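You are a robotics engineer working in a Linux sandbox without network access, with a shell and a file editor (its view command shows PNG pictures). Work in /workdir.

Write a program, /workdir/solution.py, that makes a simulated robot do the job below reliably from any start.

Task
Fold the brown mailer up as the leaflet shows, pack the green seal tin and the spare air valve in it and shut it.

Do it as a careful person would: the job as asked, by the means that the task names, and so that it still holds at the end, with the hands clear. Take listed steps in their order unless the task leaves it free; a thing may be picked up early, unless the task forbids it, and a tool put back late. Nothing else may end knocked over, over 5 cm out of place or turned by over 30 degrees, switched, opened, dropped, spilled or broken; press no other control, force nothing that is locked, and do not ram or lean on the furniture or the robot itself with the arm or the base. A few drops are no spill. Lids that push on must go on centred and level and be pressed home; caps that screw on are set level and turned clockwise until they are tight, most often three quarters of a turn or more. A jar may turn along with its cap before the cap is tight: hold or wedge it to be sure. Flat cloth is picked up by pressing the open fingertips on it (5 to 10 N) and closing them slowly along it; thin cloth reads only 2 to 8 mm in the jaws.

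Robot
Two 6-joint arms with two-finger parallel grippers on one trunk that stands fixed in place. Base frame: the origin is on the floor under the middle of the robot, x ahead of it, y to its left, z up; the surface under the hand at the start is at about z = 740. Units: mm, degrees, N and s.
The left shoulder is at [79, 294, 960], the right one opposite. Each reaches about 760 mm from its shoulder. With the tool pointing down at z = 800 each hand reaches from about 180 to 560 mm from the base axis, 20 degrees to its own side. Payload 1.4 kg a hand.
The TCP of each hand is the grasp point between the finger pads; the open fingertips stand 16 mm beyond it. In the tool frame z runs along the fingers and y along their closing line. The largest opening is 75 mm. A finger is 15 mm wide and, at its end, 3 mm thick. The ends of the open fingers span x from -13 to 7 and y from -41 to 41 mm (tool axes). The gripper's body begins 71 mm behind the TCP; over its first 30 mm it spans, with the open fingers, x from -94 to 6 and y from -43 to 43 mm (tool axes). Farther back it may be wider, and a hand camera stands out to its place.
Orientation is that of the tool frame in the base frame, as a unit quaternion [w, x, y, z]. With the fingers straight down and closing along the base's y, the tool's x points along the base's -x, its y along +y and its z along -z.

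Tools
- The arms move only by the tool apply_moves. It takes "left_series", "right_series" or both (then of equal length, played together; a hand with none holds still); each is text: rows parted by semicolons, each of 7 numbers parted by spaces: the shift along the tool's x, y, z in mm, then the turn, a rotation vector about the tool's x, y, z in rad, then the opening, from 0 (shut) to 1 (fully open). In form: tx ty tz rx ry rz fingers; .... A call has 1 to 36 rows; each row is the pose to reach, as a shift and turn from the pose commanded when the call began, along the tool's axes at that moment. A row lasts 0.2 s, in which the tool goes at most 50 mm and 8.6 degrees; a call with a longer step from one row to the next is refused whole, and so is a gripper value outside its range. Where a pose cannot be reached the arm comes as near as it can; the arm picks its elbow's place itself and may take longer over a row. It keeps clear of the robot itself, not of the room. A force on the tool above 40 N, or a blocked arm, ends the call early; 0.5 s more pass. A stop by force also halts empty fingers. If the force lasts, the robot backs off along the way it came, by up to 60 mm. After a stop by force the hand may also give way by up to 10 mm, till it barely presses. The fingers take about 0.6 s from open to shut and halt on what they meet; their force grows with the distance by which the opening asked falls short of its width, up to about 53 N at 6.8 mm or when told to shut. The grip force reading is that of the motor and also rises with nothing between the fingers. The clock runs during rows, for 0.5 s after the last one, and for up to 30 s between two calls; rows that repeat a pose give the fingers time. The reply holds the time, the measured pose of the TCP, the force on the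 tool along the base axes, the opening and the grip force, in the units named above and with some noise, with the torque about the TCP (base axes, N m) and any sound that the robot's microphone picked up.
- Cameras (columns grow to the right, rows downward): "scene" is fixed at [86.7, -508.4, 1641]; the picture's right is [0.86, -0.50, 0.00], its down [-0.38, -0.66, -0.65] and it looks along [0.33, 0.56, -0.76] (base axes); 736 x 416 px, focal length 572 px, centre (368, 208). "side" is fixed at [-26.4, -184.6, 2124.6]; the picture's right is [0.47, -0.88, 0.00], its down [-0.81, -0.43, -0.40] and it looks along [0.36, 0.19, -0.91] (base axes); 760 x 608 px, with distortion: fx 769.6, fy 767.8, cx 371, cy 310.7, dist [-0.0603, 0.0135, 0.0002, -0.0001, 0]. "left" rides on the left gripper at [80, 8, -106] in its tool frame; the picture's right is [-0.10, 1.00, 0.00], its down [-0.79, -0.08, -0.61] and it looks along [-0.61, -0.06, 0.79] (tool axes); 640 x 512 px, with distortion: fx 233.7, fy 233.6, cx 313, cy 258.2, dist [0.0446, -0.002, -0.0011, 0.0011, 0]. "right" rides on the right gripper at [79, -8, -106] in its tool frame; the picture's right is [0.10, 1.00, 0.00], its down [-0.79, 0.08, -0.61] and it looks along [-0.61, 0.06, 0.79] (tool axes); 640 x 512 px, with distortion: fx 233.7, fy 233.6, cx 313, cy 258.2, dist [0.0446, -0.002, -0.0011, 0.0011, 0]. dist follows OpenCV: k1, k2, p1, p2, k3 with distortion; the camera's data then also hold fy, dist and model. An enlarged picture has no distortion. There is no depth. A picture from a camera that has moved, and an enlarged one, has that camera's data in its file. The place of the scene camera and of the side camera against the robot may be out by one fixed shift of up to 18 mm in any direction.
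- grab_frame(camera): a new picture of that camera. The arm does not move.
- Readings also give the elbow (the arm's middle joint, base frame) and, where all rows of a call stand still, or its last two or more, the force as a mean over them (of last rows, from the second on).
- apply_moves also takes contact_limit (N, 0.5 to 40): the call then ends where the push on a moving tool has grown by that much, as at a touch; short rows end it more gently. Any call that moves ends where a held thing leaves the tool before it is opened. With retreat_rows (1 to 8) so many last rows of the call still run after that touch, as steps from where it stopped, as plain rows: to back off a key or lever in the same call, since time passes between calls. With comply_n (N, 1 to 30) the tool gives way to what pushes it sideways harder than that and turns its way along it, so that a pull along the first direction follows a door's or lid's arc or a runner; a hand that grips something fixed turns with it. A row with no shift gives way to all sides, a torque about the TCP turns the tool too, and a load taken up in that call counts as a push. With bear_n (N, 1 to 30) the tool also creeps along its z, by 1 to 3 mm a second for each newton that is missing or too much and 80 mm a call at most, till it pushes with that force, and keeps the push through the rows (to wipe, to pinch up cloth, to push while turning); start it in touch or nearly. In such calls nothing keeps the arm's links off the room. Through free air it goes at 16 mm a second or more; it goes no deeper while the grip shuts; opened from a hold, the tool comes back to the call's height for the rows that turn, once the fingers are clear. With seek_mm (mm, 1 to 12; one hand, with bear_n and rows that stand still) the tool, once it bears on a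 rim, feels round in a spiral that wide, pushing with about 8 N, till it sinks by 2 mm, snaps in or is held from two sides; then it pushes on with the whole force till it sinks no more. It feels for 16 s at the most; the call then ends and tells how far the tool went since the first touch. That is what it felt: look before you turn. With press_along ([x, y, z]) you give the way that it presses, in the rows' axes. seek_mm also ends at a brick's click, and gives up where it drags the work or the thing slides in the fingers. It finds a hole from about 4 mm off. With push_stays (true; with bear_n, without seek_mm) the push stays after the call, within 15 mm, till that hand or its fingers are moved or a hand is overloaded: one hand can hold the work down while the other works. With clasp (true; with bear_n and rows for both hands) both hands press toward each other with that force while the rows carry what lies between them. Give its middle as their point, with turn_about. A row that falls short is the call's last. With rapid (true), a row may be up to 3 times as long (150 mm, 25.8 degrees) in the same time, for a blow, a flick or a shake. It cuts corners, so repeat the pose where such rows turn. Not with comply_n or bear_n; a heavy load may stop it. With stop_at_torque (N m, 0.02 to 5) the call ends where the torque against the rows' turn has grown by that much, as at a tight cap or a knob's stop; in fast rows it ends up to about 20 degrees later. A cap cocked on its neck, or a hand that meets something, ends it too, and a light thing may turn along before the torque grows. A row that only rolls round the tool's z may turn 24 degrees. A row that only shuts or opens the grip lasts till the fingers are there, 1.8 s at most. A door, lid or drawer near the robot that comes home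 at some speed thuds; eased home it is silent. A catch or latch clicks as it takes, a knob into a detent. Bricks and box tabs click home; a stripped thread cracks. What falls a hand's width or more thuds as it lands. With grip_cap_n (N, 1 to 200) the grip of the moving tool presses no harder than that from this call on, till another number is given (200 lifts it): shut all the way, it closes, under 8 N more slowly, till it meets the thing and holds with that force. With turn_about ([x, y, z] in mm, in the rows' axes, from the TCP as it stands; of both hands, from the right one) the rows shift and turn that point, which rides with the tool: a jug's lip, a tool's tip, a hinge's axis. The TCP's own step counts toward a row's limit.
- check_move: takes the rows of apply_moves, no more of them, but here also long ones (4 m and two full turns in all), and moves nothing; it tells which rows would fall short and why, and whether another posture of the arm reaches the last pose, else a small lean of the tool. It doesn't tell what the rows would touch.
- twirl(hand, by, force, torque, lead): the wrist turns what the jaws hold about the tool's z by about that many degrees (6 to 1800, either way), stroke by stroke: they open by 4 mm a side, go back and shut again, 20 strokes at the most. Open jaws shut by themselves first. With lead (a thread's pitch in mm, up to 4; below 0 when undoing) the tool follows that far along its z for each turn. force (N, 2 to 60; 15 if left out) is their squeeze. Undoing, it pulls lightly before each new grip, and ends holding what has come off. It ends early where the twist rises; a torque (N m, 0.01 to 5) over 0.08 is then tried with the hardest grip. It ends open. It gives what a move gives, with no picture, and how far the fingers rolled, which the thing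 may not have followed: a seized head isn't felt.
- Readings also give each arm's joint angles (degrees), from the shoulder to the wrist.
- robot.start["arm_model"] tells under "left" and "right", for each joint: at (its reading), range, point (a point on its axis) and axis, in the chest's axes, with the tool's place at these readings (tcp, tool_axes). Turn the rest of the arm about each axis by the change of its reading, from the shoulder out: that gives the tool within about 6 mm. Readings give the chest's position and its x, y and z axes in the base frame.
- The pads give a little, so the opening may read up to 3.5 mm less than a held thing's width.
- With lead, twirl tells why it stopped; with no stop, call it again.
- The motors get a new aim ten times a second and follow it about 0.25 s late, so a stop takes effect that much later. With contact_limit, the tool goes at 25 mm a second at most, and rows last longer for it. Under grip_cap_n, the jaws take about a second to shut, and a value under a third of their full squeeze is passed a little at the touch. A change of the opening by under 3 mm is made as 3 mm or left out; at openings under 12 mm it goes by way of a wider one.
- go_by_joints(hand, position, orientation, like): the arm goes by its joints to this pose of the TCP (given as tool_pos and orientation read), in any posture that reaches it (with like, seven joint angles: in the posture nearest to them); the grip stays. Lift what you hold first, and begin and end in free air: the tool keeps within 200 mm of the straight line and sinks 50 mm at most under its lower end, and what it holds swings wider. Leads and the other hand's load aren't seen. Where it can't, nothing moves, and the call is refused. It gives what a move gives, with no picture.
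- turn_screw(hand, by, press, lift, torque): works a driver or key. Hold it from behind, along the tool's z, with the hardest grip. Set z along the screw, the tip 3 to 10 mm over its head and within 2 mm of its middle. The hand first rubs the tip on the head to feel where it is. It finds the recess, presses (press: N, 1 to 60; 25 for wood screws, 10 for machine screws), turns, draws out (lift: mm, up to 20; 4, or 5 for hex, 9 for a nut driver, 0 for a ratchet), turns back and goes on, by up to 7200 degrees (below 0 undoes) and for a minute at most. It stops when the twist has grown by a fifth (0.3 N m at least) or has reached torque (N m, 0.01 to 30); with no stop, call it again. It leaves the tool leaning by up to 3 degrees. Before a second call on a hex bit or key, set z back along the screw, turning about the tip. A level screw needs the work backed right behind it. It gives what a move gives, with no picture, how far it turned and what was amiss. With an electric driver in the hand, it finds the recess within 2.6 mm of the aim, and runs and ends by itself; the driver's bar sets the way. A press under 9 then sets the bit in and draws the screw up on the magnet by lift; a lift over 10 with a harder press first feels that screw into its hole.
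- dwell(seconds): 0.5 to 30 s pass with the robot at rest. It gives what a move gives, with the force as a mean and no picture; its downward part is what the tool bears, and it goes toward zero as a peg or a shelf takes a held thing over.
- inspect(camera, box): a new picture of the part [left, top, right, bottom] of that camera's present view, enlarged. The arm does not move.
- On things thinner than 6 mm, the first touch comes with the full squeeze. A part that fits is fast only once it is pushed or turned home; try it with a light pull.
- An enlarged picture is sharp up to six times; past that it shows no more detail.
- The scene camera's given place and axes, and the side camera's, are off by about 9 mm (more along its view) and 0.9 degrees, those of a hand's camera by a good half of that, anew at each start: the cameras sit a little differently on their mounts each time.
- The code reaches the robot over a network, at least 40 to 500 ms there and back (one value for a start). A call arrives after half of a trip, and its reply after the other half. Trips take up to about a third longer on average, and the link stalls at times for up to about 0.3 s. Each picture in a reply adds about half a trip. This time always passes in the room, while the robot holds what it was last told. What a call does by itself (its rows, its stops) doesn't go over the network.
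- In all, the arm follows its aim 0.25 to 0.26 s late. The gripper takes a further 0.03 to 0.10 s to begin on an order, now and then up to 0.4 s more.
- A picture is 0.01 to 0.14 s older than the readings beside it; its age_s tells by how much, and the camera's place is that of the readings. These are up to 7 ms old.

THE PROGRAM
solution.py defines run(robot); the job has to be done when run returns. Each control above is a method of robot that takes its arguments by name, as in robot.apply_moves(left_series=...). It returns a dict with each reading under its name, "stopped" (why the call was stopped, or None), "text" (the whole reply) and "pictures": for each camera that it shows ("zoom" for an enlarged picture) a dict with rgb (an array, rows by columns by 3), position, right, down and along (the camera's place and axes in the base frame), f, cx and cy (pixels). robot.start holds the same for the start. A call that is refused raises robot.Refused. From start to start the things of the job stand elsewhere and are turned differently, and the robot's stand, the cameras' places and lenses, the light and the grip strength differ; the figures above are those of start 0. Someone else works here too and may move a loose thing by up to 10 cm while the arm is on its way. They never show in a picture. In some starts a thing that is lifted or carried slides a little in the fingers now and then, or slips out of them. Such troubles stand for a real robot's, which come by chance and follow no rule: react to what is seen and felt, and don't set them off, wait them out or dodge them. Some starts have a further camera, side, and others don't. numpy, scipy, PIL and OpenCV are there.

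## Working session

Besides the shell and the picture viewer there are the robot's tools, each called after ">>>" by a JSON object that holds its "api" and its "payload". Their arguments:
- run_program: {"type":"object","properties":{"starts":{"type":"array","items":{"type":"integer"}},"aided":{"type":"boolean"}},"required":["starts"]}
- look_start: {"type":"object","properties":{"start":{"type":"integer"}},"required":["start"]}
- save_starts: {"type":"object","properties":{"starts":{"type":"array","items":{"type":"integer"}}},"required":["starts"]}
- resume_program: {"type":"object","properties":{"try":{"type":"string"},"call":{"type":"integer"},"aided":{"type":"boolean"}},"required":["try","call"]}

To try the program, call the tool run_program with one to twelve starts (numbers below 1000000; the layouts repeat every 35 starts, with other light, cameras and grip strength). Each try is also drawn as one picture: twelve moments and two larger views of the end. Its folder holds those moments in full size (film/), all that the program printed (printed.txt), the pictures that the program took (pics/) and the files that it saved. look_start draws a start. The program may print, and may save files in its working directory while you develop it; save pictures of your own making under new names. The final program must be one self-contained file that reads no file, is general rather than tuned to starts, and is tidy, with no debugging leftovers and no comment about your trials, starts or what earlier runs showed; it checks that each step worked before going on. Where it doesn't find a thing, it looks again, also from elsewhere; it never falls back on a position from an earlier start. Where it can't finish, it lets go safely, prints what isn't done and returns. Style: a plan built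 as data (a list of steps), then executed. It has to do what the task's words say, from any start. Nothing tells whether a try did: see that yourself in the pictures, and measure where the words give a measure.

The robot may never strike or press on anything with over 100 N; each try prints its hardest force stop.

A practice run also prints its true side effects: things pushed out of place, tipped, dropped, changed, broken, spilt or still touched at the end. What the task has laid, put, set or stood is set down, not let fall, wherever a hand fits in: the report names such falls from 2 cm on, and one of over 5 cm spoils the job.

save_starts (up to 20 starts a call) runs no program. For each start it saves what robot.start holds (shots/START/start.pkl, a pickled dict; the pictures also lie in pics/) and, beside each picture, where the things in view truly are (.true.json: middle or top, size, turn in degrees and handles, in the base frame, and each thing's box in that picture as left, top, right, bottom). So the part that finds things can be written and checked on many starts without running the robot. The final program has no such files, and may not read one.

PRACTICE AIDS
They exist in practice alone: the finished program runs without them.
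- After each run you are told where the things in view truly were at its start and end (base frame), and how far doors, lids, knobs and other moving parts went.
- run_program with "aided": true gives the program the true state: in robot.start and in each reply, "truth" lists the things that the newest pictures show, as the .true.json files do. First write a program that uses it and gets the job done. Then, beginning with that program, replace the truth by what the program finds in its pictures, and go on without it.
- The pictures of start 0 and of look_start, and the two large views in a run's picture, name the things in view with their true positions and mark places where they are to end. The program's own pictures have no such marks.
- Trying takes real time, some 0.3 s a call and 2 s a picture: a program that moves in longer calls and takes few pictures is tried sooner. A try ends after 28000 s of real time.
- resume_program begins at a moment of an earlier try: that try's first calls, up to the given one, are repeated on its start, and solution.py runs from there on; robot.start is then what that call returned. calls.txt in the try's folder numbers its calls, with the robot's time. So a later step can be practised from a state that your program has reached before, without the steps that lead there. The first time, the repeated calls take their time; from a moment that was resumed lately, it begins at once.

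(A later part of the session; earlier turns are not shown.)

>>> {"api": "run_program", "payload": {"starts": [105,106,107,108,109,110,111,112,113,114,115,116]}}

```text
start 105: the program ran to its end; ended at 1070 s after 595 calls; force stops 0; side effects: none; picture: runs/162_start105/film.png
truly, at the start (base frame, mm): brown mailer middle [429.0, 30.0, 741.0], turned -123.0 degrees; green seal tin middle [399.0, 383.0, 748.0], turned 162.0 degrees; brown mailer inside top [433.0, 27.0, 743.0], turned -123.0 degrees; spare air valve middle [586.0, -223.0, 749.0], turned 81.0 degrees; brown mailer front wall middle [361.0, 74.0, 741.0], turned to 0.0 degrees (shut 90.0, open 0.0); brown mailer left front ear middle [423.0, 168.0, 741.0], turned to -0.0 degrees (shut 90.0, open 0.0); brown mailer right front ear middle [301.0, -21.0, 741.0], turned to -0.0 degrees (shut 90.0, open 0.0); brown mailer left outer wall middle [497.0, 134.0, 741.0], turned to -0.0 degrees (shut 90.0, open 0.0); brown mailer left wall top middle [515.0, 162.0, 741.0], turned to -0.0 degrees (shut 90.0, open 0.0); brown mailer left inner wall middle [533.0, 190.0, 741.0], turned to -0.0 degrees (shut 90.0, open 0.0); brown mailer right outer wall middle [362.0, -75.0, 741.0], turned to -0.0 degrees (shut 90.0, open 0.0); brown mailer right wall top middle [344.0, -103.0, 741.0], turned to -0.0 degrees (shut 90.0, open 0.0); brown mailer back wall middle [499.0, -15.0, 741.0], turned to -0.0 degrees (shut 90.0, open 0.0); brown mailer left back ear middle [558.0, 80.0, 741.0], turned to 0.0 degrees (shut 90.0, open 0.0); brown mailer right inner wall middle [326.0, -131.0, 741.0], turned to -0.0 degrees (shut 90.0, open 0.0); brown mailer right back ear middle [436.0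, -109.0, 741.0], turned to 0.0 degrees (shut 90.0, open 0.0)
truly, at the end (base frame, mm): brown mailer middle [433.0, -12.0, 741.0], turned -111.0 degrees; green seal tin middle [439.0, 13.0, 751.0], turned 141.0 degrees; brown mailer inside top [436.0, -13.0, 743.0], turned -111.0 degrees; spare air valve middle [421.0, -43.0, 752.0], turned -19.0 degrees; brown mailer right wall top middle [401.0, -97.0, 803.0], turned to 82.6 degrees (shut 90.0, open 0.0); brown mailer right outer wall middle [400.0, -100.0, 772.0], turned to 89.6 degrees (shut 90.0, open 0.0); brown mailer right front ear middle [374.0, -86.0, 771.0], turned to 89.5 degrees (shut 90.0, open 0.0); brown mailer right inner wall middle [402.0, -93.0, 774.0], turned to 96.7 degrees (shut 90.0, open 0.0); brown mailer right lid wing middle [406.0, -88.0, 778.0], turned to 94.7 degrees (shut 90.0, open 0.0); brown mailer right back ear middle [428.0, -106.0, 770.0], turned to 89.5 degrees (shut 90.0, open 0.0); brown mailer left front ear middle [437.0, 83.0, 771.0], turned to 89.5 degrees (shut 90.0, open 0.0); brown mailer left wall top middle [464.0, 72.0, 803.0], turned to 81.8 degrees (shut 90.0, open 0.0); brown mailer left outer wall middle [465.0, 76.0, 772.0], turned to 89.6 degrees (shut 90.0, open 0.0); brown mailer left inner wall middle [463.0, 69.0, 774.0], turned to 97.5 degrees (shut 90.0, open 0.0); brown mailer left lid wing middle [462.0, 63.0, 778.0], turned to 94.1 degrees (shut 90.0, open 0.0); brown mailer front wall middle [384.0, 6.0, 772.0], turned to 89.2 degrees (shut 90.0, open 0.0)
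truly, parts that move: brown mailer front wall turns from 90 (shut) to 0 (open) degrees: 0 at the start, -3.8 to 145.9 on the way, 89.2 at the end; brown mailer left front ear turns from 90 (shut) to 0 (open) degrees: -0 at the start, -21.5 to 164.9 on the way, 89.5 at the end; brown mailer right front ear turns from 90 (shut) to 0 (open) degrees: -0 at the start, -21.5 to 165.2 on the way, 89.5 at the end; brown mailer left outer wall turns from 90 (shut) to 0 (open) degrees: -0 at the start, -1.4 to 90.4 on the way, 89.6 at the end; brown mailer left wall top turns from 90 (shut) to 0 (open) degrees: -0 at the start, -0 to 99.2 on the way, 81.8 at the end; brown mailer left inner wall turns from 90 (shut) to 0 (open) degrees: -0 at the start, -0 to 110.8 on the way, 97.5 at the end; brown mailer right outer wall turns from 90 (shut) to 0 (open) degrees: -0 at the start, -1.4 to 90.4 on the way, 89.6 at the end; brown mailer right wall top turns from 90 (shut) to 0 (open) degrees: -0 at the start, -0.1 to 99 on the way, 82.6 at the end
The mailer is folded, packed and shut.

start 106: the program ran to its end; ended at 829 s after 567 calls; force stops 0; side effects: none; picture: runs/162_start106/film.png
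truly, at the start (base frame, mm): brown mailer middle [463.0, 10.0, 741.0], turned -89.0 degrees; green seal tin middle [416.0, 336.0, 748.0], turned -95.0 degrees; brown mailer inside top [467.0, 10.0, 743.0], turned -89.0 degrees; spare air valve middle [572.0, -295.0, 749.0], turned 50.0 degrees; brown mailer left front ear middle [381.0, 121.0, 741.0], turned to -0.0 degrees (shut 90.0, open 0.0); brown mailer left wall top middle [461.0, 168.0, 741.0], turned to -0.0 degrees (shut 90.0, open 0.0); brown mailer left outer wall middle [461.0, 134.0, 741.0], turned to -0.0 degrees (shut 90.0, open 0.0); brown mailer left inner wall middle [461.0, 201.0, 741.0], turned to -0.0 degrees (shut 90.0, open 0.0); brown mailer front wall middle [381.0, 9.0, 741.0], turned to 0.0 degrees (shut 90.0, open 0.0); brown mailer left back ear middle [542.0, 123.0, 741.0], turned to 0.0 degrees (shut 90.0, open 0.0); brown mailer right front ear middle [383.0, -104.0, 741.0], turned to -0.0 degrees (shut 90.0, open 0.0); brown mailer back wall middle [545.0, 11.0, 741.0], turned to -0.0 degrees (shut 90.0, open 0.0); brown mailer right outer wall middle [464.0, -114.0, 741.0], turned to -0.0 degrees (shut 90.0, open 0.0); brown mailer right inner wall middle [465.0, -181.0, 741.0], turned to -0.0 degrees (shut 90.0, open 0.0); brown mailer left lid wing middle [624.0, 116.0, 741.0], turned to 0.0 degrees (shut 90.0, open 0.0); brown mailer right wall top middle [464.0, -148.0, 741.0], turned to -0.0 degrees (shut 90.0, open 0.0)
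truly, at the end (base frame, mm): brown mailer middle [437.0, -8.0, 741.0], turned -111.0 degrees; green seal tin middle [450.0, 18.0, 751.0], turned -115.0 degrees; brown mailer inside top [441.0, -10.0, 743.0], turned -111.0 degrees; spare air valve middle [424.0, -40.0, 752.0], turned -21.0 degrees; brown mailer right wall top middle [404.0, -92.0, 803.0], turned to 83.4 degrees (shut 90.0, open 0.0); brown mailer right outer wall middle [403.0, -95.0, 772.0], turned to 89.6 degrees (shut 90.0, open 0.0); brown mailer right front ear middle [377.0, -81.0, 771.0], turned to 89.5 degrees (shut 90.0, open 0.0); brown mailer right inner wall middle [406.0, -89.0, 774.0], turned to 95.9 degrees (shut 90.0, open 0.0); brown mailer right lid wing middle [409.0, -83.0, 778.0], turned to 95.0 degrees (shut 90.0, open 0.0); brown mailer right back ear middle [431.0, -102.0, 770.0], turned to 89.5 degrees (shut 90.0, open 0.0); brown mailer left front ear middle [443.0, 86.0, 771.0], turned to 89.5 degrees (shut 90.0, open 0.0); brown mailer left wall top middle [470.0, 76.0, 803.0], turned to 80.8 degrees (shut 90.0, open 0.0); brown mailer left outer wall middle [472.0, 79.0, 772.0], turned to 89.6 degrees (shut 90.0, open 0.0); brown mailer left inner wall middle [469.0, 72.0, 774.0], turned to 98.4 degrees (shut 90.0, open 0.0); brown mailer left lid wing middle [468.0, 66.0, 778.0], turned to 95.2 degrees (shut 90.0, open 0.0); brown mailer front wall middle [389.0, 11.0, 772.0], turned to 89.2 degrees (shut 90.0, open 0.0)
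truly, parts that move: brown mailer left front ear turns from 90 (shut) to 0 (open) degrees: -0 at the start, -21.8 to 164.2 on the way, 89.5 at the end; brown mailer left wall top turns from 90 (shut) to 0 (open) degrees: -0 at the start, -0 to 99.5 on the way, 80.8 at the end; brown mailer left outer wall turns from 90 (shut) to 0 (open) degrees: -0 at the start, -1.4 to 90.4 on the way, 89.6 at the end; brown mailer left inner wall turns from 90 (shut) to 0 (open) degrees: -0 at the start, -0 to 111 on the way, 98.4 at the end; brown mailer front wall turns from 90 (shut) to 0 (open) degrees: 0 at the start, -1.9 to 146 on the way, 89.2 at the end; brown mailer left back ear turns from 90 (shut) to 0 (open) degrees: 0 at the start, -0.2 to 161 on the way, 89.5 at the end; brown mailer right front ear turns from 90 (shut) to 0 (open) degrees: -0 at the start, -21.8 to 164.8 on the way, 89.5 at the end; brown mailer back wall turns from 90 (shut) to 0 (open) degrees: -0 at the start, -0 to 136.6 on the way, 91.2 at the end
The mailer is folded, packed and shut.

start 107: the program ran to its end; ended at 937 s after 556 calls; force stops 0; side effects: none; picture: runs/162_start107/film.png
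truly, at the start (base frame, mm): brown mailer middle [374.0, 7.0, 741.0], turned -99.0 degrees; green seal tin middle [331.0, 299.0, 748.0], turned -179.0 degrees; brown mailer inside top [378.0, 6.0, 743.0], turned -99.0 degrees; spare air valve middle [314.0, -303.0, 749.0], turned 92.0 degrees; brown mailer right inner wall middle [343.0, -182.0, 741.0], turned to -0.0 degrees (shut 90.0, open 0.0); brown mailer right wall top middle [348.0, -149.0, 741.0], turned to -0.0 degrees (shut 90.0, open 0.0); brown mailer right outer wall middle [354.0, -116.0, 741.0], turned to -0.0 degrees (shut 90.0, open 0.0); brown mailer right back ear middle [435.0, -118.0, 741.0], turned to 0.0 degrees (shut 90.0, open 0.0); brown mailer right front ear middle [276.0, -91.0, 741.0], turned to -0.0 degrees (shut 90.0, open 0.0); brown mailer right lid wing middle [518.0, -123.0, 741.0], turned to 0.0 degrees (shut 90.0, open 0.0); brown mailer left front ear middle [313.0, 131.0, 741.0], turned to -0.0 degrees (shut 90.0, open 0.0); brown mailer front wall middle [293.0, 20.0, 741.0], turned to 0.0 degrees (shut 90.0, open 0.0); brown mailer back wall middle [455.0, -7.0, 741.0], turned to -0.0 degrees (shut 90.0, open 0.0); brown mailer left outer wall middle [394.0, 129.0, 741.0], turned to -0.0 degrees (shut 90.0, open 0.0); brown mailer left wall top middle [400.0, 162.0, 741.0], turned to -0.0 degrees (shut 90.0, open 0.0); brown mailer lid middle [534.0, -20.0, 741.0], turned to -0.0 degrees (shut 90.0, open 0.0)
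truly, at the end (base frame, mm): brown mailer middle [431.0, 0.0, 741.0], turned -112.0 degrees; green seal tin middle [443.0, 23.0, 751.0], turned -170.0 degrees; brown mailer inside top [435.0, -1.0, 743.0], turned -112.0 degrees; spare air valve middle [413.0, -31.0, 752.0], turned 157.0 degrees; brown mailer right wall top middle [398.0, -84.0, 803.0], turned to 82.1 degrees (shut 90.0, open 0.0); brown mailer right outer wall middle [397.0, -87.0, 772.0], turned to 89.6 degrees (shut 90.0, open 0.0); brown mailer right front ear middle [371.0, -73.0, 771.0], turned to 89.5 degrees (shut 90.0, open 0.0); brown mailer right inner wall middle [400.0, -80.0, 774.0], turned to 97.2 degrees (shut 90.0, open 0.0); brown mailer right lid wing middle [403.0, -75.0, 778.0], turned to 94.8 degrees (shut 90.0, open 0.0); brown mailer right back ear middle [424.0, -94.0, 770.0], turned to 89.5 degrees (shut 90.0, open 0.0); brown mailer left front ear middle [437.0, 95.0, 771.0], turned to 89.4 degrees (shut 90.0, open 0.0); brown mailer left wall top middle [464.0, 84.0, 803.0], turned to 83.1 degrees (shut 90.0, open 0.0); brown mailer left outer wall middle [466.0, 87.0, 772.0], turned to 89.6 degrees (shut 90.0, open 0.0); brown mailer left lid wing middle [462.0, 74.0, 778.0], turned to 94.6 degrees (shut 90.0, open 0.0); brown mailer left inner wall middle [463.0, 80.0, 774.0], turned to 96.2 degrees (shut 90.0, open 0.0); brown mailer front wall middle [383.0, 19.0, 772.0], turned to 89.2 degrees (shut 90.0, open 0.0)
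truly, parts that move: brown mailer right inner wall turns from 90 (shut) to 0 (open) degrees: -0 at the start, -0.1 to 110.8 on the way, 97.2 at the end; brown mailer right wall top turns from 90 (shut) to 0 (open) degrees: -0 at the start, -0 to 98.3 on the way, 82.1 at the end; brown mailer right outer wall turns from 90 (shut) to 0 (open) degrees: -0 at the start, -1.9 to 90.4 on the way, 89.6 at the end; brown mailer right back ear turns from 90 (shut) to 0 (open) degrees: 0 at the start, -0.1 to 153.3 on the way, 89.5 at the end; brown mailer right front ear turns from 90 (shut) to 0 (open) degrees: -0 at the start, -21.5 to 165 on the way, 89.5 at the end; brown mailer right lid wing turns from 90 (shut) to 0 (open) degrees: 0 at the start, 0 to 161.9 on the way, 94.8 at the end; brown mailer left front ear turns from 90 (shut) to 0 (open) degrees: -0 at the start, -21.5 to 164.9 on the way, 89.4 at the end; brown mailer front wall turns from 90 (shut) to 0 (open) degrees: 0 at the start, -3.2 to 145.9 on the way, 89.2 at the end
The mailer is folded, packed and shut.

start 108: the program ran to its end; ended at 935 s after 669 calls; force stops 0; side effects: none; picture: runs/162_start108/film.png
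truly, at the start (base frame, mm): brown mailer middle [447.0, -25.0, 741.0], turned -82.0 degrees; green seal tin middle [506.0, 349.0, 748.0], turned 11.0 degrees; brown mailer inside top [451.0, -25.0, 743.0], turned -82.0 degrees; spare air valve middle [420.0, -317.0, 749.0], turned 23.0 degrees; brown mailer right front ear middle [383.0, -148.0, 741.0], turned to -0.0 degrees (shut 90.0, open 0.0); brown mailer front wall middle [366.0, -37.0, 741.0], turned to 0.0 degrees (shut 90.0, open 0.0); brown mailer right outer wall middle [465.0, -148.0, 741.0], turned to -0.0 degrees (shut 90.0, open 0.0); brown mailer right wall top middle [469.0, -182.0, 741.0], turned to -0.0 degrees (shut 90.0, open 0.0); brown mailer right inner wall middle [474.0, -214.0, 741.0], turned to -0.0 degrees (shut 90.0, open 0.0); brown mailer left front ear middle [352.0, 75.0, 741.0], turned to -0.0 degrees (shut 90.0, open 0.0); brown mailer right back ear middle [543.0, -125.0, 741.0], turned to 0.0 degrees (shut 90.0, open 0.0); brown mailer back wall middle [529.0, -14.0, 741.0], turned to -0.0 degrees (shut 90.0, open 0.0); brown mailer left outer wall middle [430.0, 98.0, 741.0], turned to -0.0 degrees (shut 90.0, open 0.0); brown mailer left wall top middle [425.0, 131.0, 741.0], turned to -0.0 degrees (shut 90.0, open 0.0); brown mailer right lid wing middle [623.0, -106.0, 741.0], turned to 0.0 degrees (shut 90.0, open 0.0); brown mailer left back ear middle [511.0, 97.0, 741.0], turned to 0.0 degrees (shut 90.0, open 0.0)
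truly, at the end (base frame, mm): brown mailer middle [439.0, 2.0, 741.0], turned -110.0 degrees; green seal tin middle [443.0, 25.0, 751.0], turned -11.0 degrees; brown mailer inside top [442.0, 0.0, 743.0], turned -110.0 degrees; spare air valve middle [422.0, -29.0, 752.0], turned -18.0 degrees; brown mailer right wall top middle [407.0, -83.0, 803.0], turned to 83.4 degrees (shut 90.0, open 0.0); brown mailer right outer wall middle [406.0, -86.0, 772.0], turned to 89.6 degrees (shut 90.0, open 0.0); brown mailer right front ear middle [380.0, -73.0, 771.0], turned to 89.4 degrees (shut 90.0, open 0.0); brown mailer right inner wall middle [409.0, -80.0, 774.0], turned to 95.9 degrees (shut 90.0, open 0.0); brown mailer right lid wing middle [412.0, -74.0, 778.0], turned to 94.6 degrees (shut 90.0, open 0.0); brown mailer right back ear middle [434.0, -93.0, 770.0], turned to 89.5 degrees (shut 90.0, open 0.0); brown mailer left front ear middle [442.0, 96.0, 771.0], turned to 89.5 degrees (shut 90.0, open 0.0); brown mailer left wall top middle [470.0, 86.0, 803.0], turned to 80.6 degrees (shut 90.0, open 0.0); brown mailer left outer wall middle [471.0, 89.0, 772.0], turned to 89.6 degrees (shut 90.0, open 0.0); brown mailer left inner wall middle [468.0, 83.0, 774.0], turned to 98.7 degrees (shut 90.0, open 0.0); brown mailer left lid wing middle [467.0, 76.0, 778.0], turned to 94.8 degrees (shut 90.0, open 0.0); brown mailer front wall middle [390.0, 19.0, 772.0], turned to 89.2 degrees (shut 90.0, open 0.0)
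truly, parts that move: brown mailer right front ear turns from 90 (shut) to 0 (open) degrees: -0 at the start, -20.9 to 164.7 on the way, 89.4 at the end; brown mailer front wall turns from 90 (shut) to 0 (open) degrees: 0 at the start, -3.2 to 145.6 on the way, 89.2 at the end; brown mailer right outer wall turns from 90 (shut) to 0 (open) degrees: -0 at the start, -1.9 to 90.4 on the way, 89.6 at the end; brown mailer right wall top turns from 90 (shut) to 0 (open) degrees: -0 at the start, -0 to 98.5 on the way, 83.4 at the end; brown mailer right inner wall turns from 90 (shut) to 0 (open) degrees: -0 at the start, -0 to 111.5 on the way, 95.9 at the end; brown mailer left front ear turns from 90 (shut) to 0 (open) degrees: -0 at the start, -20.9 to 165.4 on the way, 89.5 at the end; brown mailer right back ear turns from 90 (shut) to 0 (open) degrees: 0 at the start, -0.1 to 151.8 on the way, 89.5 at the end; brown mailer back wall turns from 90 (shut) to 0 (open) degrees: -0 at the start, -0 to 136.7 on the way, 91.2 at the end
pack the valve: the valve is not in the jaws
pack the valve: the valve is not in the box
The mailer is folded, packed and shut.

start 109: the program ran to its end; ended at 859 s after 569 calls; force stops 0; side effects: none; picture: runs/162_start109/film.png
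truly, at the start (base frame, mm): brown mailer middle [363.0, 24.0, 741.0], turned -116.0 degrees; green seal tin middle [402.0, 334.0, 748.0], turned 90.0 degrees; brown mailer inside top [367.0, 22.0, 743.0], turned -116.0 degrees; spare air valve middle [393.0, -202.0, 749.0], turned 169.0 degrees; brown mailer left front ear middle [340.0, 160.0, 741.0], turned to -0.0 degrees (shut 90.0, open 0.0); brown mailer left outer wall middle [418.0, 135.0, 741.0], turned to -0.0 degrees (shut 90.0, open 0.0); brown mailer left wall top middle [433.0, 166.0, 741.0], turned to -0.0 degrees (shut 90.0, open 0.0); brown mailer left inner wall middle [447.0, 195.0, 741.0], turned to -0.0 degrees (shut 90.0, open 0.0); brown mailer front wall middle [290.0, 60.0, 741.0], turned to 0.0 degrees (shut 90.0, open 0.0); brown mailer left back ear middle [485.0, 89.0, 741.0], turned to 0.0 degrees (shut 90.0, open 0.0); brown mailer back wall middle [437.0, -12.0, 741.0], turned to -0.0 degrees (shut 90.0, open 0.0); brown mailer left lid wing middle [555.0, 46.0, 741.0], turned to 0.0 degrees (shut 90.0, open 0.0); brown mailer right front ear middle [241.0, -42.0, 741.0], turned to -0.0 degrees (shut 90.0, open 0.0); brown mailer right outer wall middle [309.0, -87.0, 741.0], turned to -0.0 degrees (shut 90.0, open 0.0); brown mailer lid middle [509.0, -48.0, 741.0], turned to -0.0 degrees (shut 90.0, open 0.0); brown mailer right inner wall middle [279.0, -147.0, 741.0], turned to -0.0 degrees (shut 90.0, open 0.0)
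truly, at the end (base frame, mm): brown mailer middle [427.0, -9.0, 741.0], turned -108.0 degrees; green seal tin middle [436.0, 17.0, 751.0], turned 72.0 degrees; brown mailer inside top [431.0, -10.0, 743.0], turned -108.0 degrees; spare air valve middle [410.0, -39.0, 752.0], turned 160.0 degrees; brown mailer right wall top middle [399.0, -95.0, 803.0], turned to 85.0 degrees (shut 90.0, open 0.0); brown mailer right outer wall middle [398.0, -98.0, 772.0], turned to 89.6 degrees (shut 90.0, open 0.0); brown mailer right inner wall middle [400.0, -91.0, 773.0], turned to 94.3 degrees (shut 90.0, open 0.0); brown mailer right lid wing middle [403.0, -86.0, 778.0], turned to 94.7 degrees (shut 90.0, open 0.0); brown mailer right back ear middle [426.0, -103.0, 770.0], turned to 89.5 degrees (shut 90.0, open 0.0); brown mailer left front ear middle [427.0, 86.0, 771.0], turned to 89.5 degrees (shut 90.0, open 0.0); brown mailer left wall top middle [455.0, 77.0, 803.0], turned to 81.6 degrees (shut 90.0, open 0.0); brown mailer left outer wall middle [456.0, 80.0, 772.0], turned to 89.6 degrees (shut 90.0, open 0.0); brown mailer left inner wall middle [454.0, 73.0, 774.0], turned to 97.7 degrees (shut 90.0, open 0.0); brown mailer left lid wing middle [453.0, 67.0, 778.0], turned to 94.9 degrees (shut 90.0, open 0.0); brown mailer front wall middle [377.0, 7.0, 772.0], turned to 89.2 degrees (shut 90.0, open 0.0); brown mailer tuck flap middle [380.0, 6.0, 771.0], turned to 88.2 degrees (shut 90.0, open 0.0)
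truly, parts that move: brown mailer left front ear turns from 90 (shut) to 0 (open) degrees: -0 at the start, -21.4 to 165.5 on the way, 89.5 at the end; brown mailer left outer wall turns from 90 (shut) to 0 (open) degrees: -0 at the start, -1.4 to 90.4 on the way, 89.6 at the end; brown mailer left wall top turns from 90 (shut) to 0 (open) degrees: -0 at the start, -0 to 99 on the way, 81.6 at the end; brown mailer left inner wall turns from 90 (shut) to 0 (open) degrees: -0 at the start, -0 to 110.7 on the way, 97.7 at the end; brown mailer front wall turns from 90 (shut) to 0 (open) degrees: 0 at the start, -4.3 to 145.8 on the way, 89.2 at the end; brown mailer left back ear turns from 90 (shut) to 0 (open) degrees: 0 at the start, -0.2 to 154.4 on the way, 89.5 at the end; brown mailer back wall turns from 90 (shut) to 0 (open) degrees: -0 at the start, -0 to 136.3 on the way, 91.2 at the end; brown mailer left lid wing turns from 90 (shut) to 0 (open) degrees: 0 at the start, 0 to 162.2 on the way, 94.9 at the end
The mailer is folded, packed and shut.

start 110: the program ran to its end; ended at 869 s after 601 calls; force stops 0; side effects: none; picture: runs/162_start110/film.png
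truly, at the start (base frame, mm): brown mailer middle [429.0, -55.0, 741.0], turned -80.0 degrees; green seal tin middle [387.0, 261.0, 748.0], turned 145.0 degrees; brown mailer inside top [433.0, -54.0, 743.0], turned -80.0 degrees; spare air valve middle [538.0, -284.0, 749.0], turned 16.0 degrees; brown mailer left inner wall middle [395.0, 133.0, 741.0], turned to -0.0 degrees (shut 90.0, open 0.0); brown mailer left front ear middle [330.0, 41.0, 741.0], turned to -0.0 degrees (shut 90.0, open 0.0); brown mailer left wall top middle [401.0, 100.0, 741.0], turned to -0.0 degrees (shut 90.0, open 0.0); brown mailer left outer wall middle [407.0, 67.0, 741.0], turned to -0.0 degrees (shut 90.0, open 0.0); brown mailer left back ear middle [488.0, 70.0, 741.0], turned to 0.0 degrees (shut 90.0, open 0.0); brown mailer front wall middle [348.0, -69.0, 741.0], turned to 0.0 degrees (shut 90.0, open 0.0); brown mailer back wall middle [510.0, -41.0, 741.0], turned to -0.0 degrees (shut 90.0, open 0.0); brown mailer left lid wing middle [570.0, 76.0, 741.0], turned to 0.0 degrees (shut 90.0, open 0.0); brown mailer right front ear middle [369.0, -180.0, 741.0], turned to -0.0 degrees (shut 90.0, open 0.0); brown mailer lid middle [589.0, -26.0, 741.0], turned to -0.0 degrees (shut 90.0, open 0.0); brown mailer right outer wall middle [451.0, -177.0, 741.0], turned to -0.0 degrees (shut 90.0, open 0.0); brown mailer right inner wall middle [463.0, -243.0, 741.0], turned to -0.0 degrees (shut 90.0, open 0.0)
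truly, at the end (base frame, mm): brown mailer middle [441.0, -12.0, 741.0], turned -109.0 degrees; green seal tin middle [451.0, 13.0, 751.0], turned 129.0 degrees; brown mailer inside top [444.0, -13.0, 743.0], turned -109.0 degrees; spare air valve middle [432.0, -44.0, 752.0], turned -19.0 degrees; brown mailer right wall top middle [411.0, -97.0, 803.0], turned to 84.2 degrees (shut 90.0, open 0.0); brown mailer right front ear middle [383.0, -88.0, 771.0], turned to 89.4 degrees (shut 90.0, open 0.0); brown mailer right outer wall middle [410.0, -100.0, 772.0], turned to 89.6 degrees (shut 90.0, open 0.0); brown mailer right inner wall middle [412.0, -94.0, 774.0], turned to 95.1 degrees (shut 90.0, open 0.0); brown mailer right lid wing middle [416.0, -88.0, 778.0], turned to 94.5 degrees (shut 90.0, open 0.0); brown mailer right back ear middle [438.0, -106.0, 770.0], turned to 89.5 degrees (shut 90.0, open 0.0); brown mailer left front ear middle [442.0, 83.0, 771.0], turned to 89.5 degrees (shut 90.0, open 0.0); brown mailer left wall top middle [470.0, 73.0, 803.0], turned to 81.0 degrees (shut 90.0, open 0.0); brown mailer left outer wall middle [471.0, 76.0, 772.0], turned to 89.6 degrees (shut 90.0, open 0.0); brown mailer left inner wall middle [469.0, 70.0, 774.0], turned to 98.3 degrees (shut 90.0, open 0.0); brown mailer left lid wing middle [468.0, 63.0, 778.0], turned to 94.4 degrees (shut 90.0, open 0.0); brown mailer front wall middle [392.0, 5.0, 772.0], turned to 89.2 degrees (shut 90.0, open 0.0)
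truly, parts that move: brown mailer left inner wall turns from 90 (shut) to 0 (open) degrees: -0 at the start, -0 to 112.2 on the way, 98.3 at the end; brown mailer left front ear turns from 90 (shut) to 0 (open) degrees: -0 at the start, -23.9 to 165.5 on the way, 89.5 at the end; brown mailer left wall top turns from 90 (shut) to 0 (open) degrees: -0 at the start, -0.1 to 99.3 on the way, 81 at the end; brown mailer left outer wall turns from 90 (shut) to 0 (open) degrees: -0 at the start, -1.3 to 90.4 on the way, 89.6 at the end; brown mailer left back ear turns from 90 (shut) to 0 (open) degrees: 0 at the start, -0.2 to 156.3 on the way, 89.5 at the end; brown mailer front wall turns from 90 (shut) to 0 (open) degrees: 0 at the start, -1 to 146.8 on the way, 89.2 at the end; brown mailer back wall turns from 90 (shut) to 0 (open) degrees: -0 at the start, -0 to 136.4 on the way, 91.2 at the end; brown mailer left lid wing turns from 90 (shut) to 0 (open) degrees: 0 at the start, 0 to 161.5 on the way, 94.4 at the end
The mailer is folded, packed and shut.

start 111: the program ran to its end; ended at 855 s after 581 calls; force stops 0; side effects: none; picture: runs/162_start111/film.png
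truly, at the start (base frame, mm): brown mailer middle [385.0, 5.0, 741.0], turned -42.0 degrees; green seal tin middle [461.0, 378.0, 748.0], turned -12.0 degrees; brown mailer inside top [387.0, 8.0, 743.0], turned -42.0 degrees; spare air valve middle [457.0, -215.0, 749.0], turned 40.0 degrees; brown mailer left back ear middle [355.0, 140.0, 741.0], turned to 0.0 degrees (shut 90.0, open 0.0); brown mailer left lid wing middle [416.0, 195.0, 741.0], turned to 0.0 degrees (shut 90.0, open 0.0); brown mailer left wall top middle [268.0, 111.0, 741.0], turned to -0.0 degrees (shut 90.0, open 0.0); brown mailer left inner wall middle [243.0, 133.0, 741.0], turned to -0.0 degrees (shut 90.0, open 0.0); brown mailer left outer wall middle [293.0, 88.0, 741.0], turned to -0.0 degrees (shut 90.0, open 0.0); brown mailer back wall middle [440.0, 66.0, 741.0], turned to -0.0 degrees (shut 90.0, open 0.0); brown mailer lid middle [494.0, 126.0, 741.0], turned to -0.0 degrees (shut 90.0, open 0.0); brown mailer left front ear middle [247.0, 21.0, 741.0], turned to -0.0 degrees (shut 90.0, open 0.0); brown mailer tuck flap middle [545.0, 183.0, 741.0], turned to -0.0 degrees (shut 90.0, open 0.0); brown mailer front wall middle [330.0, -56.0, 741.0], turned to 0.0 degrees (shut 90.0, open 0.0); brown mailer right lid wing middle [571.0, 56.0, 741.0], turned to 0.0 degrees (shut 90.0, open 0.0); brown mailer right back ear middle [522.0, -11.0, 741.0], turned to 0.0 degrees (shut 90.0, open 0.0)
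truly, at the end (base frame, mm): brown mailer middle [432.0, -10.0, 741.0], turned -114.0 degrees; green seal tin middle [446.0, 15.0, 751.0], turned -38.0 degrees; brown mailer inside top [436.0, -11.0, 743.0], turned -114.0 degrees; brown mailer right wall top middle [395.0, -92.0, 803.0], turned to 83.6 degrees (shut 90.0, open 0.0); brown mailer right outer wall middle [394.0, -95.0, 772.0], turned to 89.6 degrees (shut 90.0, open 0.0); brown mailer right front ear middle [368.0, -80.0, 771.0], turned to 89.4 degrees (shut 90.0, open 0.0); brown mailer right inner wall middle [397.0, -88.0, 774.0], turned to 95.6 degrees (shut 90.0, open 0.0); brown mailer right lid wing middle [400.0, -83.0, 778.0], turned to 94.3 degrees (shut 90.0, open 0.0); brown mailer right back ear middle [421.0, -103.0, 770.0], turned to 89.5 degrees (shut 90.0, open 0.0); brown mailer left front ear middle [443.0, 85.0, 771.0], turned to 89.5 degrees (shut 90.0, open 0.0); brown mailer left wall top middle [470.0, 73.0, 803.0], turned to 80.5 degrees (shut 90.0, open 0.0); brown mailer left outer wall middle [471.0, 76.0, 772.0], turned to 89.6 degrees (shut 90.0, open 0.0); brown mailer left inner wall middle [468.0, 69.0, 774.0], turned to 98.8 degrees (shut 90.0, open 0.0); brown mailer left lid wing middle [467.0, 63.0, 778.0], turned to 93.6 degrees (shut 90.0, open 0.0); brown mailer front wall middle [385.0, 12.0, 772.0], turned to 89.2 degrees (shut 90.0, open 0.0); brown mailer tuck flap middle [388.0, 11.0, 771.0], turned to 88.1 degrees (shut 90.0, open 0.0)
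truly, parts that move: brown mailer left back ear turns from 90 (shut) to 0 (open) degrees: 0 at the start, -0.2 to 158.2 on the way, 89.5 at the end; brown mailer left lid wing turns from 90 (shut) to 0 (open) degrees: 0 at the start, 0 to 160.4 on the way, 93.6 at the end; brown mailer left wall top turns from 90 (shut) to 0 (open) degrees: -0 at the start, -0 to 99.2 on the way, 80.5 at the end; brown mailer left inner wall turns from 90 (shut) to 0 (open) degrees: -0 at the start, -0 to 111.1 on the way, 98.8 at the end; brown mailer left outer wall turns from 90 (shut) to 0 (open) degrees: -0 at the start, -1.4 to 90.4 on the way, 89.6 at the end; brown mailer back wall turns from 90 (shut) to 0 (open) degrees: -0 at the start, -0 to 136.4 on the way, 91.2 at the end; brown mailer lid turns from 90 (shut) to 0 (open) degrees: -0 at the start, -22.4 to 91.4 on the way, 91.4 at the end; brown mailer left front ear turns from 90 (shut) to 0 (open) degrees: -0 at the start, -20.5 to 165.4 on the way, 89.5 at the end
The mailer is folded, packed and shut.

start 112: the program ran to its end; ended at 872 s after 578 calls; force stops 0; side effects: none; picture: runs/162_start112/film.png
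truly, at the start (base frame, mm): brown mailer middle [457.0, -72.0, 741.0], turned -95.0 degrees; green seal tin middle [393.0, 269.0, 748.0], turned 175.0 degrees; brown mailer inside top [461.0, -72.0, 743.0], turned -95.0 degrees; spare air valve middle [323.0, -233.0, 749.0], turned 28.0 degrees; brown mailer left front ear middle [387.0, 48.0, 741.0], turned to -0.0 degrees (shut 90.0, open 0.0); brown mailer right front ear middle [367.0, -176.0, 741.0], turned to -0.0 degrees (shut 90.0, open 0.0); brown mailer front wall middle [376.0, -64.0, 741.0], turned to 0.0 degrees (shut 90.0, open 0.0); brown mailer left outer wall middle [469.0, 52.0, 741.0], turned to -0.0 degrees (shut 90.0, open 0.0); brown mailer left wall top middle [472.0, 86.0, 741.0], turned to -0.0 degrees (shut 90.0, open 0.0); brown mailer left inner wall middle [475.0, 118.0, 741.0], turned to -0.0 degrees (shut 90.0, open 0.0); brown mailer right outer wall middle [446.0, -195.0, 741.0], turned to -0.0 degrees (shut 90.0, open 0.0); brown mailer right wall top middle [443.0, -229.0, 741.0], turned to -0.0 degrees (shut 90.0, open 0.0); brown mailer right inner wall middle [440.0, -262.0, 741.0], turned to -0.0 degrees (shut 90.0, open 0.0); brown mailer right back ear middle [527.0, -191.0, 741.0], turned to 0.0 degrees (shut 90.0, open 0.0); brown mailer left back ear middle [548.0, 33.0, 741.0], turned to 0.0 degrees (shut 90.0, open 0.0); brown mailer back wall middle [539.0, -79.0, 741.0], turned to -0.0 degrees (shut 90.0, open 0.0)
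truly, at the end (base frame, mm): brown mailer middle [434.0, 1.0, 741.0], turned -108.0 degrees; green seal tin middle [442.0, 27.0, 751.0], turned 157.0 degrees; brown mailer inside top [438.0, 0.0, 743.0], turned -108.0 degrees; spare air valve middle [425.0, -31.0, 752.0], turned -17.0 degrees; brown mailer right wall top middle [406.0, -85.0, 803.0], turned to 84.0 degrees (shut 90.0, open 0.0); brown mailer right front ear middle [378.0, -75.0, 771.0], turned to 89.4 degrees (shut 90.0, open 0.0); brown mailer right outer wall middle [405.0, -88.0, 772.0], turned to 89.6 degrees (shut 90.0, open 0.0); brown mailer right inner wall middle [407.0, -81.0, 774.0], turned to 95.3 degrees (shut 90.0, open 0.0); brown mailer right lid wing middle [410.0, -75.0, 778.0], turned to 94.9 degrees (shut 90.0, open 0.0); brown mailer right back ear middle [433.0, -93.0, 770.0], turned to 89.5 degrees (shut 90.0, open 0.0); brown mailer left front ear middle [434.0, 96.0, 771.0], turned to 89.5 degrees (shut 90.0, open 0.0); brown mailer left wall top middle [462.0, 87.0, 803.0], turned to 81.2 degrees (shut 90.0, open 0.0); brown mailer left outer wall middle [463.0, 90.0, 772.0], turned to 89.6 degrees (shut 90.0, open 0.0); brown mailer left inner wall middle [461.0, 83.0, 774.0], turned to 98.0 degrees (shut 90.0, open 0.0); brown mailer left lid wing middle [461.0, 78.0, 778.0], turned to 92.6 degrees (shut 90.0, open 0.0); brown mailer front wall middle [385.0, 17.0, 772.0], turned to 89.2 degrees (shut 90.0, open 0.0)
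truly, parts that move: brown mailer left front ear turns from 90 (shut) to 0 (open) degrees: -0 at the start, -22.6 to 164.7 on the way, 89.5 at the end; brown mailer right front ear turns from 90 (shut) to 0 (open) degrees: -0 at the start, -22.6 to 165.1 on the way, 89.4 at the end; brown mailer front wall turns from 90 (shut) to 0 (open) degrees: 0 at the start, -4.2 to 146.3 on the way, 89.2 at the end; brown mailer left outer wall turns from 90 (shut) to 0 (open) degrees: -0 at the start, -1.4 to 90.4 on the way, 89.6 at the end; brown mailer left wall top turns from 90 (shut) to 0 (open) degrees: -0 at the start, -0 to 98.9 on the way, 81.2 at the end; brown mailer left inner wall turns from 90 (shut) to 0 (open) degrees: -0 at the start, -0 to 111.4 on the way, 98 at the end; brown mailer right outer wall turns from 90 (shut) to 0 (open) degrees: -0 at the start, -1.6 to 90.4 on the way, 89.6 at the end; brown mailer right wall top turns from 90 (shut) to 0 (open) degrees: -0 at the start, -0 to 99.2 on the way, 84 at the end
The mailer is folded, packed and shut.

start 113: the program ran to its end; ended at 808 s after 516 calls; force stops 0; side effects: none; picture: runs/162_start113/film.png
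truly, at the start (base frame, mm): brown mailer middle [367.0, -88.0, 741.0], turned -74.0 degrees; green seal tin middle [231.0, 227.0, 748.0], turned -59.0 degrees; brown mailer inside top [371.0, -87.0, 743.0], turned -74.0 degrees; spare air valve middle [278.0, -334.0, 749.0], turned -161.0 degrees; brown mailer right front ear middle [320.0, -218.0, 741.0], turned to -0.0 degrees (shut 90.0, open 0.0); brown mailer right outer wall middle [400.0, -207.0, 741.0], turned to -0.0 degrees (shut 90.0, open 0.0); brown mailer right wall top middle [409.0, -240.0, 741.0], turned to -0.0 degrees (shut 90.0, open 0.0); brown mailer right inner wall middle [418.0, -272.0, 741.0], turned to -0.0 degrees (shut 90.0, open 0.0); brown mailer front wall middle [288.0, -110.0, 741.0], turned to 0.0 degrees (shut 90.0, open 0.0); brown mailer left front ear middle [259.0, -1.0, 741.0], turned to -0.0 degrees (shut 90.0, open 0.0); brown mailer left wall top middle [324.0, 64.0, 741.0], turned to -0.0 degrees (shut 90.0, open 0.0); brown mailer left inner wall middle [315.0, 96.0, 741.0], turned to -0.0 degrees (shut 90.0, open 0.0); brown mailer left outer wall middle [333.0, 31.0, 741.0], turned to -0.0 degrees (shut 90.0, open 0.0); brown mailer right back ear middle [475.0, -175.0, 741.0], turned to 0.0 degrees (shut 90.0, open 0.0); brown mailer left back ear middle [414.0, 42.0, 741.0], turned to 0.0 degrees (shut 90.0, open 0.0); brown mailer back wall middle [446.0, -66.0, 741.0], turned to -0.0 degrees (shut 90.0, open 0.0)
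truly, at the end (base frame, mm): brown mailer middle [383.0, 28.0, 741.0], turned -103.0 degrees; green seal tin middle [389.0, 55.0, 751.0], turned 16.0 degrees; brown mailer inside top [387.0, 27.0, 743.0], turned -103.0 degrees; brown mailer right wall top middle [362.0, -60.0, 803.0], turned to 82.9 degrees (shut 90.0, open 0.0); brown mailer right outer wall middle [362.0, -63.0, 772.0], turned to 89.6 degrees (shut 90.0, open 0.0); brown mailer right front ear middle [334.0, -53.0, 771.0], turned to 89.4 degrees (shut 90.0, open 0.0); brown mailer right inner wall middle [363.0, -56.0, 774.0], turned to 96.3 degrees (shut 90.0, open 0.0); brown mailer right lid wing middle [366.0, -50.0, 778.0], turned to 94.5 degrees (shut 90.0, open 0.0); brown mailer left wall top middle [404.0, 116.0, 803.0], turned to 80.5 degrees (shut 90.0, open 0.0); brown mailer right back ear middle [390.0, -66.0, 770.0], turned to 89.5 degrees (shut 90.0, open 0.0); brown mailer left front ear middle [375.0, 123.0, 771.0], turned to 89.5 degrees (shut 90.0, open 0.0); brown mailer left outer wall middle [405.0, 119.0, 772.0], turned to 89.6 degrees (shut 90.0, open 0.0); brown mailer left inner wall middle [403.0, 112.0, 774.0], turned to 98.7 degrees (shut 90.0, open 0.0); brown mailer left lid wing middle [403.0, 106.0, 778.0], turned to 94.7 degrees (shut 90.0, open 0.0); brown mailer left back ear middle [432.0, 109.0, 770.0], turned to 89.5 degrees (shut 90.0, open 0.0); brown mailer lid middle [383.0, 28.0, 800.0], turned to 91.5 degrees (shut 90.0, open 0.0)
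truly, parts that move: brown mailer right front ear turns from 90 (shut) to 0 (open) degrees: -0 at the start, -24.7 to 165 on the way, 89.4 at the end; brown mailer right outer wall turns from 90 (shut) to 0 (open) degrees: -0 at the start, -1.6 to 90.4 on the way, 89.6 at the end; brown mailer right wall top turns from 90 (shut) to 0 (open) degrees: -0 at the start, -0.1 to 99.1 on the way, 82.9 at the end; brown mailer right inner wall turns from 90 (shut) to 0 (open) degrees: -0 at the start, -0.1 to 110.6 on the way, 96.3 at the end; brown mailer front wall turns from 90 (shut) to 0 (open) degrees: 0 at the start, -2.1 to 147 on the way, 89.2 at the end; brown mailer left front ear turns from 90 (shut) to 0 (open) degrees: -0 at the start, -24.7 to 165 on the way, 89.5 at the end; brown mailer left wall top turns from 90 (shut) to 0 (open) degrees: -0 at the start, -0 to 99.4 on the way, 80.5 at the end; brown mailer left inner wall turns from 90 (shut) to 0 (open) degrees: -0 at the start, -0 to 110.1 on the way, 98.7 at the end
The mailer is folded, packed and shut.

start 114: the program ran to its end; ended at 776 s after 517 calls; force stops 0; side effects: none; picture: runs/162_start114/film.png
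truly, at the start (base frame, mm): brown mailer middle [471.0, 15.0, 741.0], turned -128.0 degrees; green seal tin middle [407.0, 452.0, 748.0], turned 66.0 degrees; brown mailer inside top [474.0, 13.0, 743.0], turned -128.0 degrees; spare air valve middle [476.0, -233.0, 749.0], turned -9.0 degrees; brown mailer right inner wall middle [354.0, -136.0, 741.0], turned to -0.0 degrees (shut 90.0, open 0.0); brown mailer right wall top middle [374.0, -110.0, 741.0], turned to -0.0 degrees (shut 90.0, open 0.0); leaflet middle [681.0, 456.0, 873.0], turned -91.0 degrees; brown mailer right back ear middle [466.0, -123.0, 741.0], turned to 0.0 degrees (shut 90.0, open 0.0); brown mailer right lid wing middle [535.0, -167.0, 741.0], turned to 0.0 degrees (shut 90.0, open 0.0); brown mailer right outer wall middle [395.0, -83.0, 741.0], turned to -0.0 degrees (shut 90.0, open 0.0)
truly, at the end (base frame, mm): brown mailer middle [426.0, -17.0, 741.0], turned -109.0 degrees; green seal tin middle [435.0, 7.0, 751.0], turned 44.0 degrees; brown mailer inside top [430.0, -18.0, 743.0], turned -109.0 degrees; spare air valve middle [417.0, -51.0, 752.0], turned -18.0 degrees; brown mailer right wall top middle [397.0, -102.0, 803.0], turned to 83.5 degrees (shut 90.0, open 0.0); brown mailer right front ear middle [369.0, -93.0, 771.0], turned to 89.5 degrees (shut 90.0, open 0.0); brown mailer right outer wall middle [396.0, -105.0, 772.0], turned to 89.6 degrees (shut 90.0, open 0.0); brown mailer right inner wall middle [398.0, -98.0, 774.0], turned to 95.8 degrees (shut 90.0, open 0.0); brown mailer right lid wing middle [402.0, -93.0, 778.0], turned to 94.9 degrees (shut 90.0, open 0.0); brown mailer right back ear middle [424.0, -111.0, 770.0], turned to 89.5 degrees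 (shut 90.0, open 0.0); brown mailer left front ear middle [427.0, 78.0, 771.0], turned to 89.5 degrees (shut 90.0, open 0.0); brown mailer left wall top middle [455.0, 69.0, 803.0], turned to 82.4 degrees (shut 90.0, open 0.0); brown mailer left outer wall middle [456.0, 72.0, 772.0], turned to 89.6 degrees (shut 90.0, open 0.0); brown mailer left inner wall middle [454.0, 65.0, 774.0], turned to 96.8 degrees (shut 90.0, open 0.0); brown mailer left lid wing middle [453.0, 59.0, 778.0], turned to 94.7 degrees (shut 90.0, open 0.0); brown mailer front wall middle [377.0, 0.0, 772.0], turned to 89.2 degrees (shut 90.0, open 0.0)
truly, parts that move: brown mailer right inner wall turns from 90 (shut) to 0 (open) degrees: -0 at the start, -0.1 to 108.7 on the way, 95.8 at the end; brown mailer right wall top turns from 90 (shut) to 0 (open) degrees: -0 at the start, -0.1 to 98.1 on the way, 83.5 at the end; brown mailer right back ear turns from 90 (shut) to 0 (open) degrees: 0 at the start, -0.2 to 156.3 on the way, 89.5 at the end; brown mailer right lid wing turns from 90 (shut) to 0 (open) degrees: 0 at the start, 0 to 162.4 on the way, 94.9 at the end; brown mailer right outer wall turns from 90 (shut) to 0 (open) degrees: -0 at the start, -1.8 to 90.4 on the way, 89.6 at the end; brown mailer left front ear turns from 90 (shut) to 0 (open) degrees: -0 at the start, -21.9 to 165 on the way, 89.5 at the end; brown mailer front wall turns from 90 (shut) to 0 (open) degrees: 0 at the start, -2.5 to 146 on the way, 89.2 at the end; brown mailer right front ear turns from 90 (shut) to 0 (open) degrees: -0 at the start, -21.9 to 164.3 on the way, 89.5 at the end
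The mailer is folded, packed and shut.

start 115: the program ran to its end; ended at 1035 s after 589 calls; force stops 0; side effects: none; picture: runs/162_start115/film.png
truly, at the start (base frame, mm): brown mailer middle [517.0, 24.0, 741.0], turned 73.0 degrees; green seal tin middle [496.0, 315.0, 748.0], turned -101.0 degrees; brown mailer inside top [514.0, 25.0, 743.0], turned 73.0 degrees; spare air valve middle [716.0, -259.0, 749.0], turned -33.0 degrees; brown mailer right lid wing middle [393.0, 172.0, 741.0], turned to 0.0 degrees (shut 90.0, open 0.0); brown mailer right back ear middle [474.0, 156.0, 741.0], turned to 0.0 degrees (shut 90.0, open 0.0); brown mailer lid middle [362.0, 72.0, 741.0], turned to -0.0 degrees (shut 90.0, open 0.0); brown mailer tuck flap middle [289.0, 95.0, 741.0], turned to -0.0 degrees (shut 90.0, open 0.0); brown mailer back wall middle [439.0, 49.0, 741.0], turned to -0.0 degrees (shut 90.0, open 0.0); brown mailer right wall top middle [564.0, 175.0, 741.0], turned to -0.0 degrees (shut 90.0, open 0.0); brown mailer right outer wall middle [554.0, 143.0, 741.0], turned to -0.0 degrees (shut 90.0, open 0.0); brown mailer right inner wall middle [574.0, 207.0, 741.0], turned to -0.0 degrees (shut 90.0, open 0.0); brown mailer left lid wing middle [331.0, -27.0, 741.0], turned to 0.0 degrees (shut 90.0, open 0.0); brown mailer right front ear middle [628.0, 108.0, 741.0], turned to -0.0 degrees (shut 90.0, open 0.0); brown mailer left back ear middle [407.0, -59.0, 741.0], turned to 0.0 degrees (shut 90.0, open 0.0); brown mailer front wall middle [595.0, 0.0, 741.0], turned to 0.0 degrees (shut 90.0, open 0.0)
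truly, at the end (base frame, mm): brown mailer middle [444.0, -6.0, 741.0], turned -110.0 degrees; brown mailer inside top [448.0, -7.0, 743.0], turned -110.0 degrees; spare air valve middle [431.0, -37.0, 752.0], turned -20.0 degrees; brown mailer right wall top middle [413.0, -90.0, 803.0], turned to 82.5 degrees (shut 90.0, open 0.0); brown mailer right outer wall middle [411.0, -94.0, 772.0], turned to 89.6 degrees (shut 90.0, open 0.0); brown mailer right front ear middle [385.0, -80.0, 771.0], turned to 89.4 degrees (shut 90.0, open 0.0); brown mailer right inner wall middle [414.0, -87.0, 774.0], turned to 96.7 degrees (shut 90.0, open 0.0); brown mailer right lid wing middle [417.0, -82.0, 778.0], turned to 93.6 degrees (shut 90.0, open 0.0); brown mailer right back ear middle [439.0, -100.0, 770.0], turned to 89.5 degrees (shut 90.0, open 0.0); brown mailer left front ear middle [447.0, 89.0, 771.0], turned to 89.5 degrees (shut 90.0, open 0.0); brown mailer left wall top middle [475.0, 79.0, 803.0], turned to 80.8 degrees (shut 90.0, open 0.0); brown mailer left outer wall middle [476.0, 82.0, 772.0], turned to 89.6 degrees (shut 90.0, open 0.0); brown mailer left inner wall middle [474.0, 75.0, 774.0], turned to 98.4 degrees (shut 90.0, open 0.0); brown mailer left lid wing middle [473.0, 69.0, 778.0], turned to 95.2 degrees (shut 90.0, open 0.0); brown mailer front wall middle [395.0, 12.0, 772.0], turned to 89.2 degrees (shut 90.0, open 0.0); brown mailer tuck flap middle [398.0, 11.0, 771.0], turned to 88.1 degrees (shut 90.0, open 0.0)
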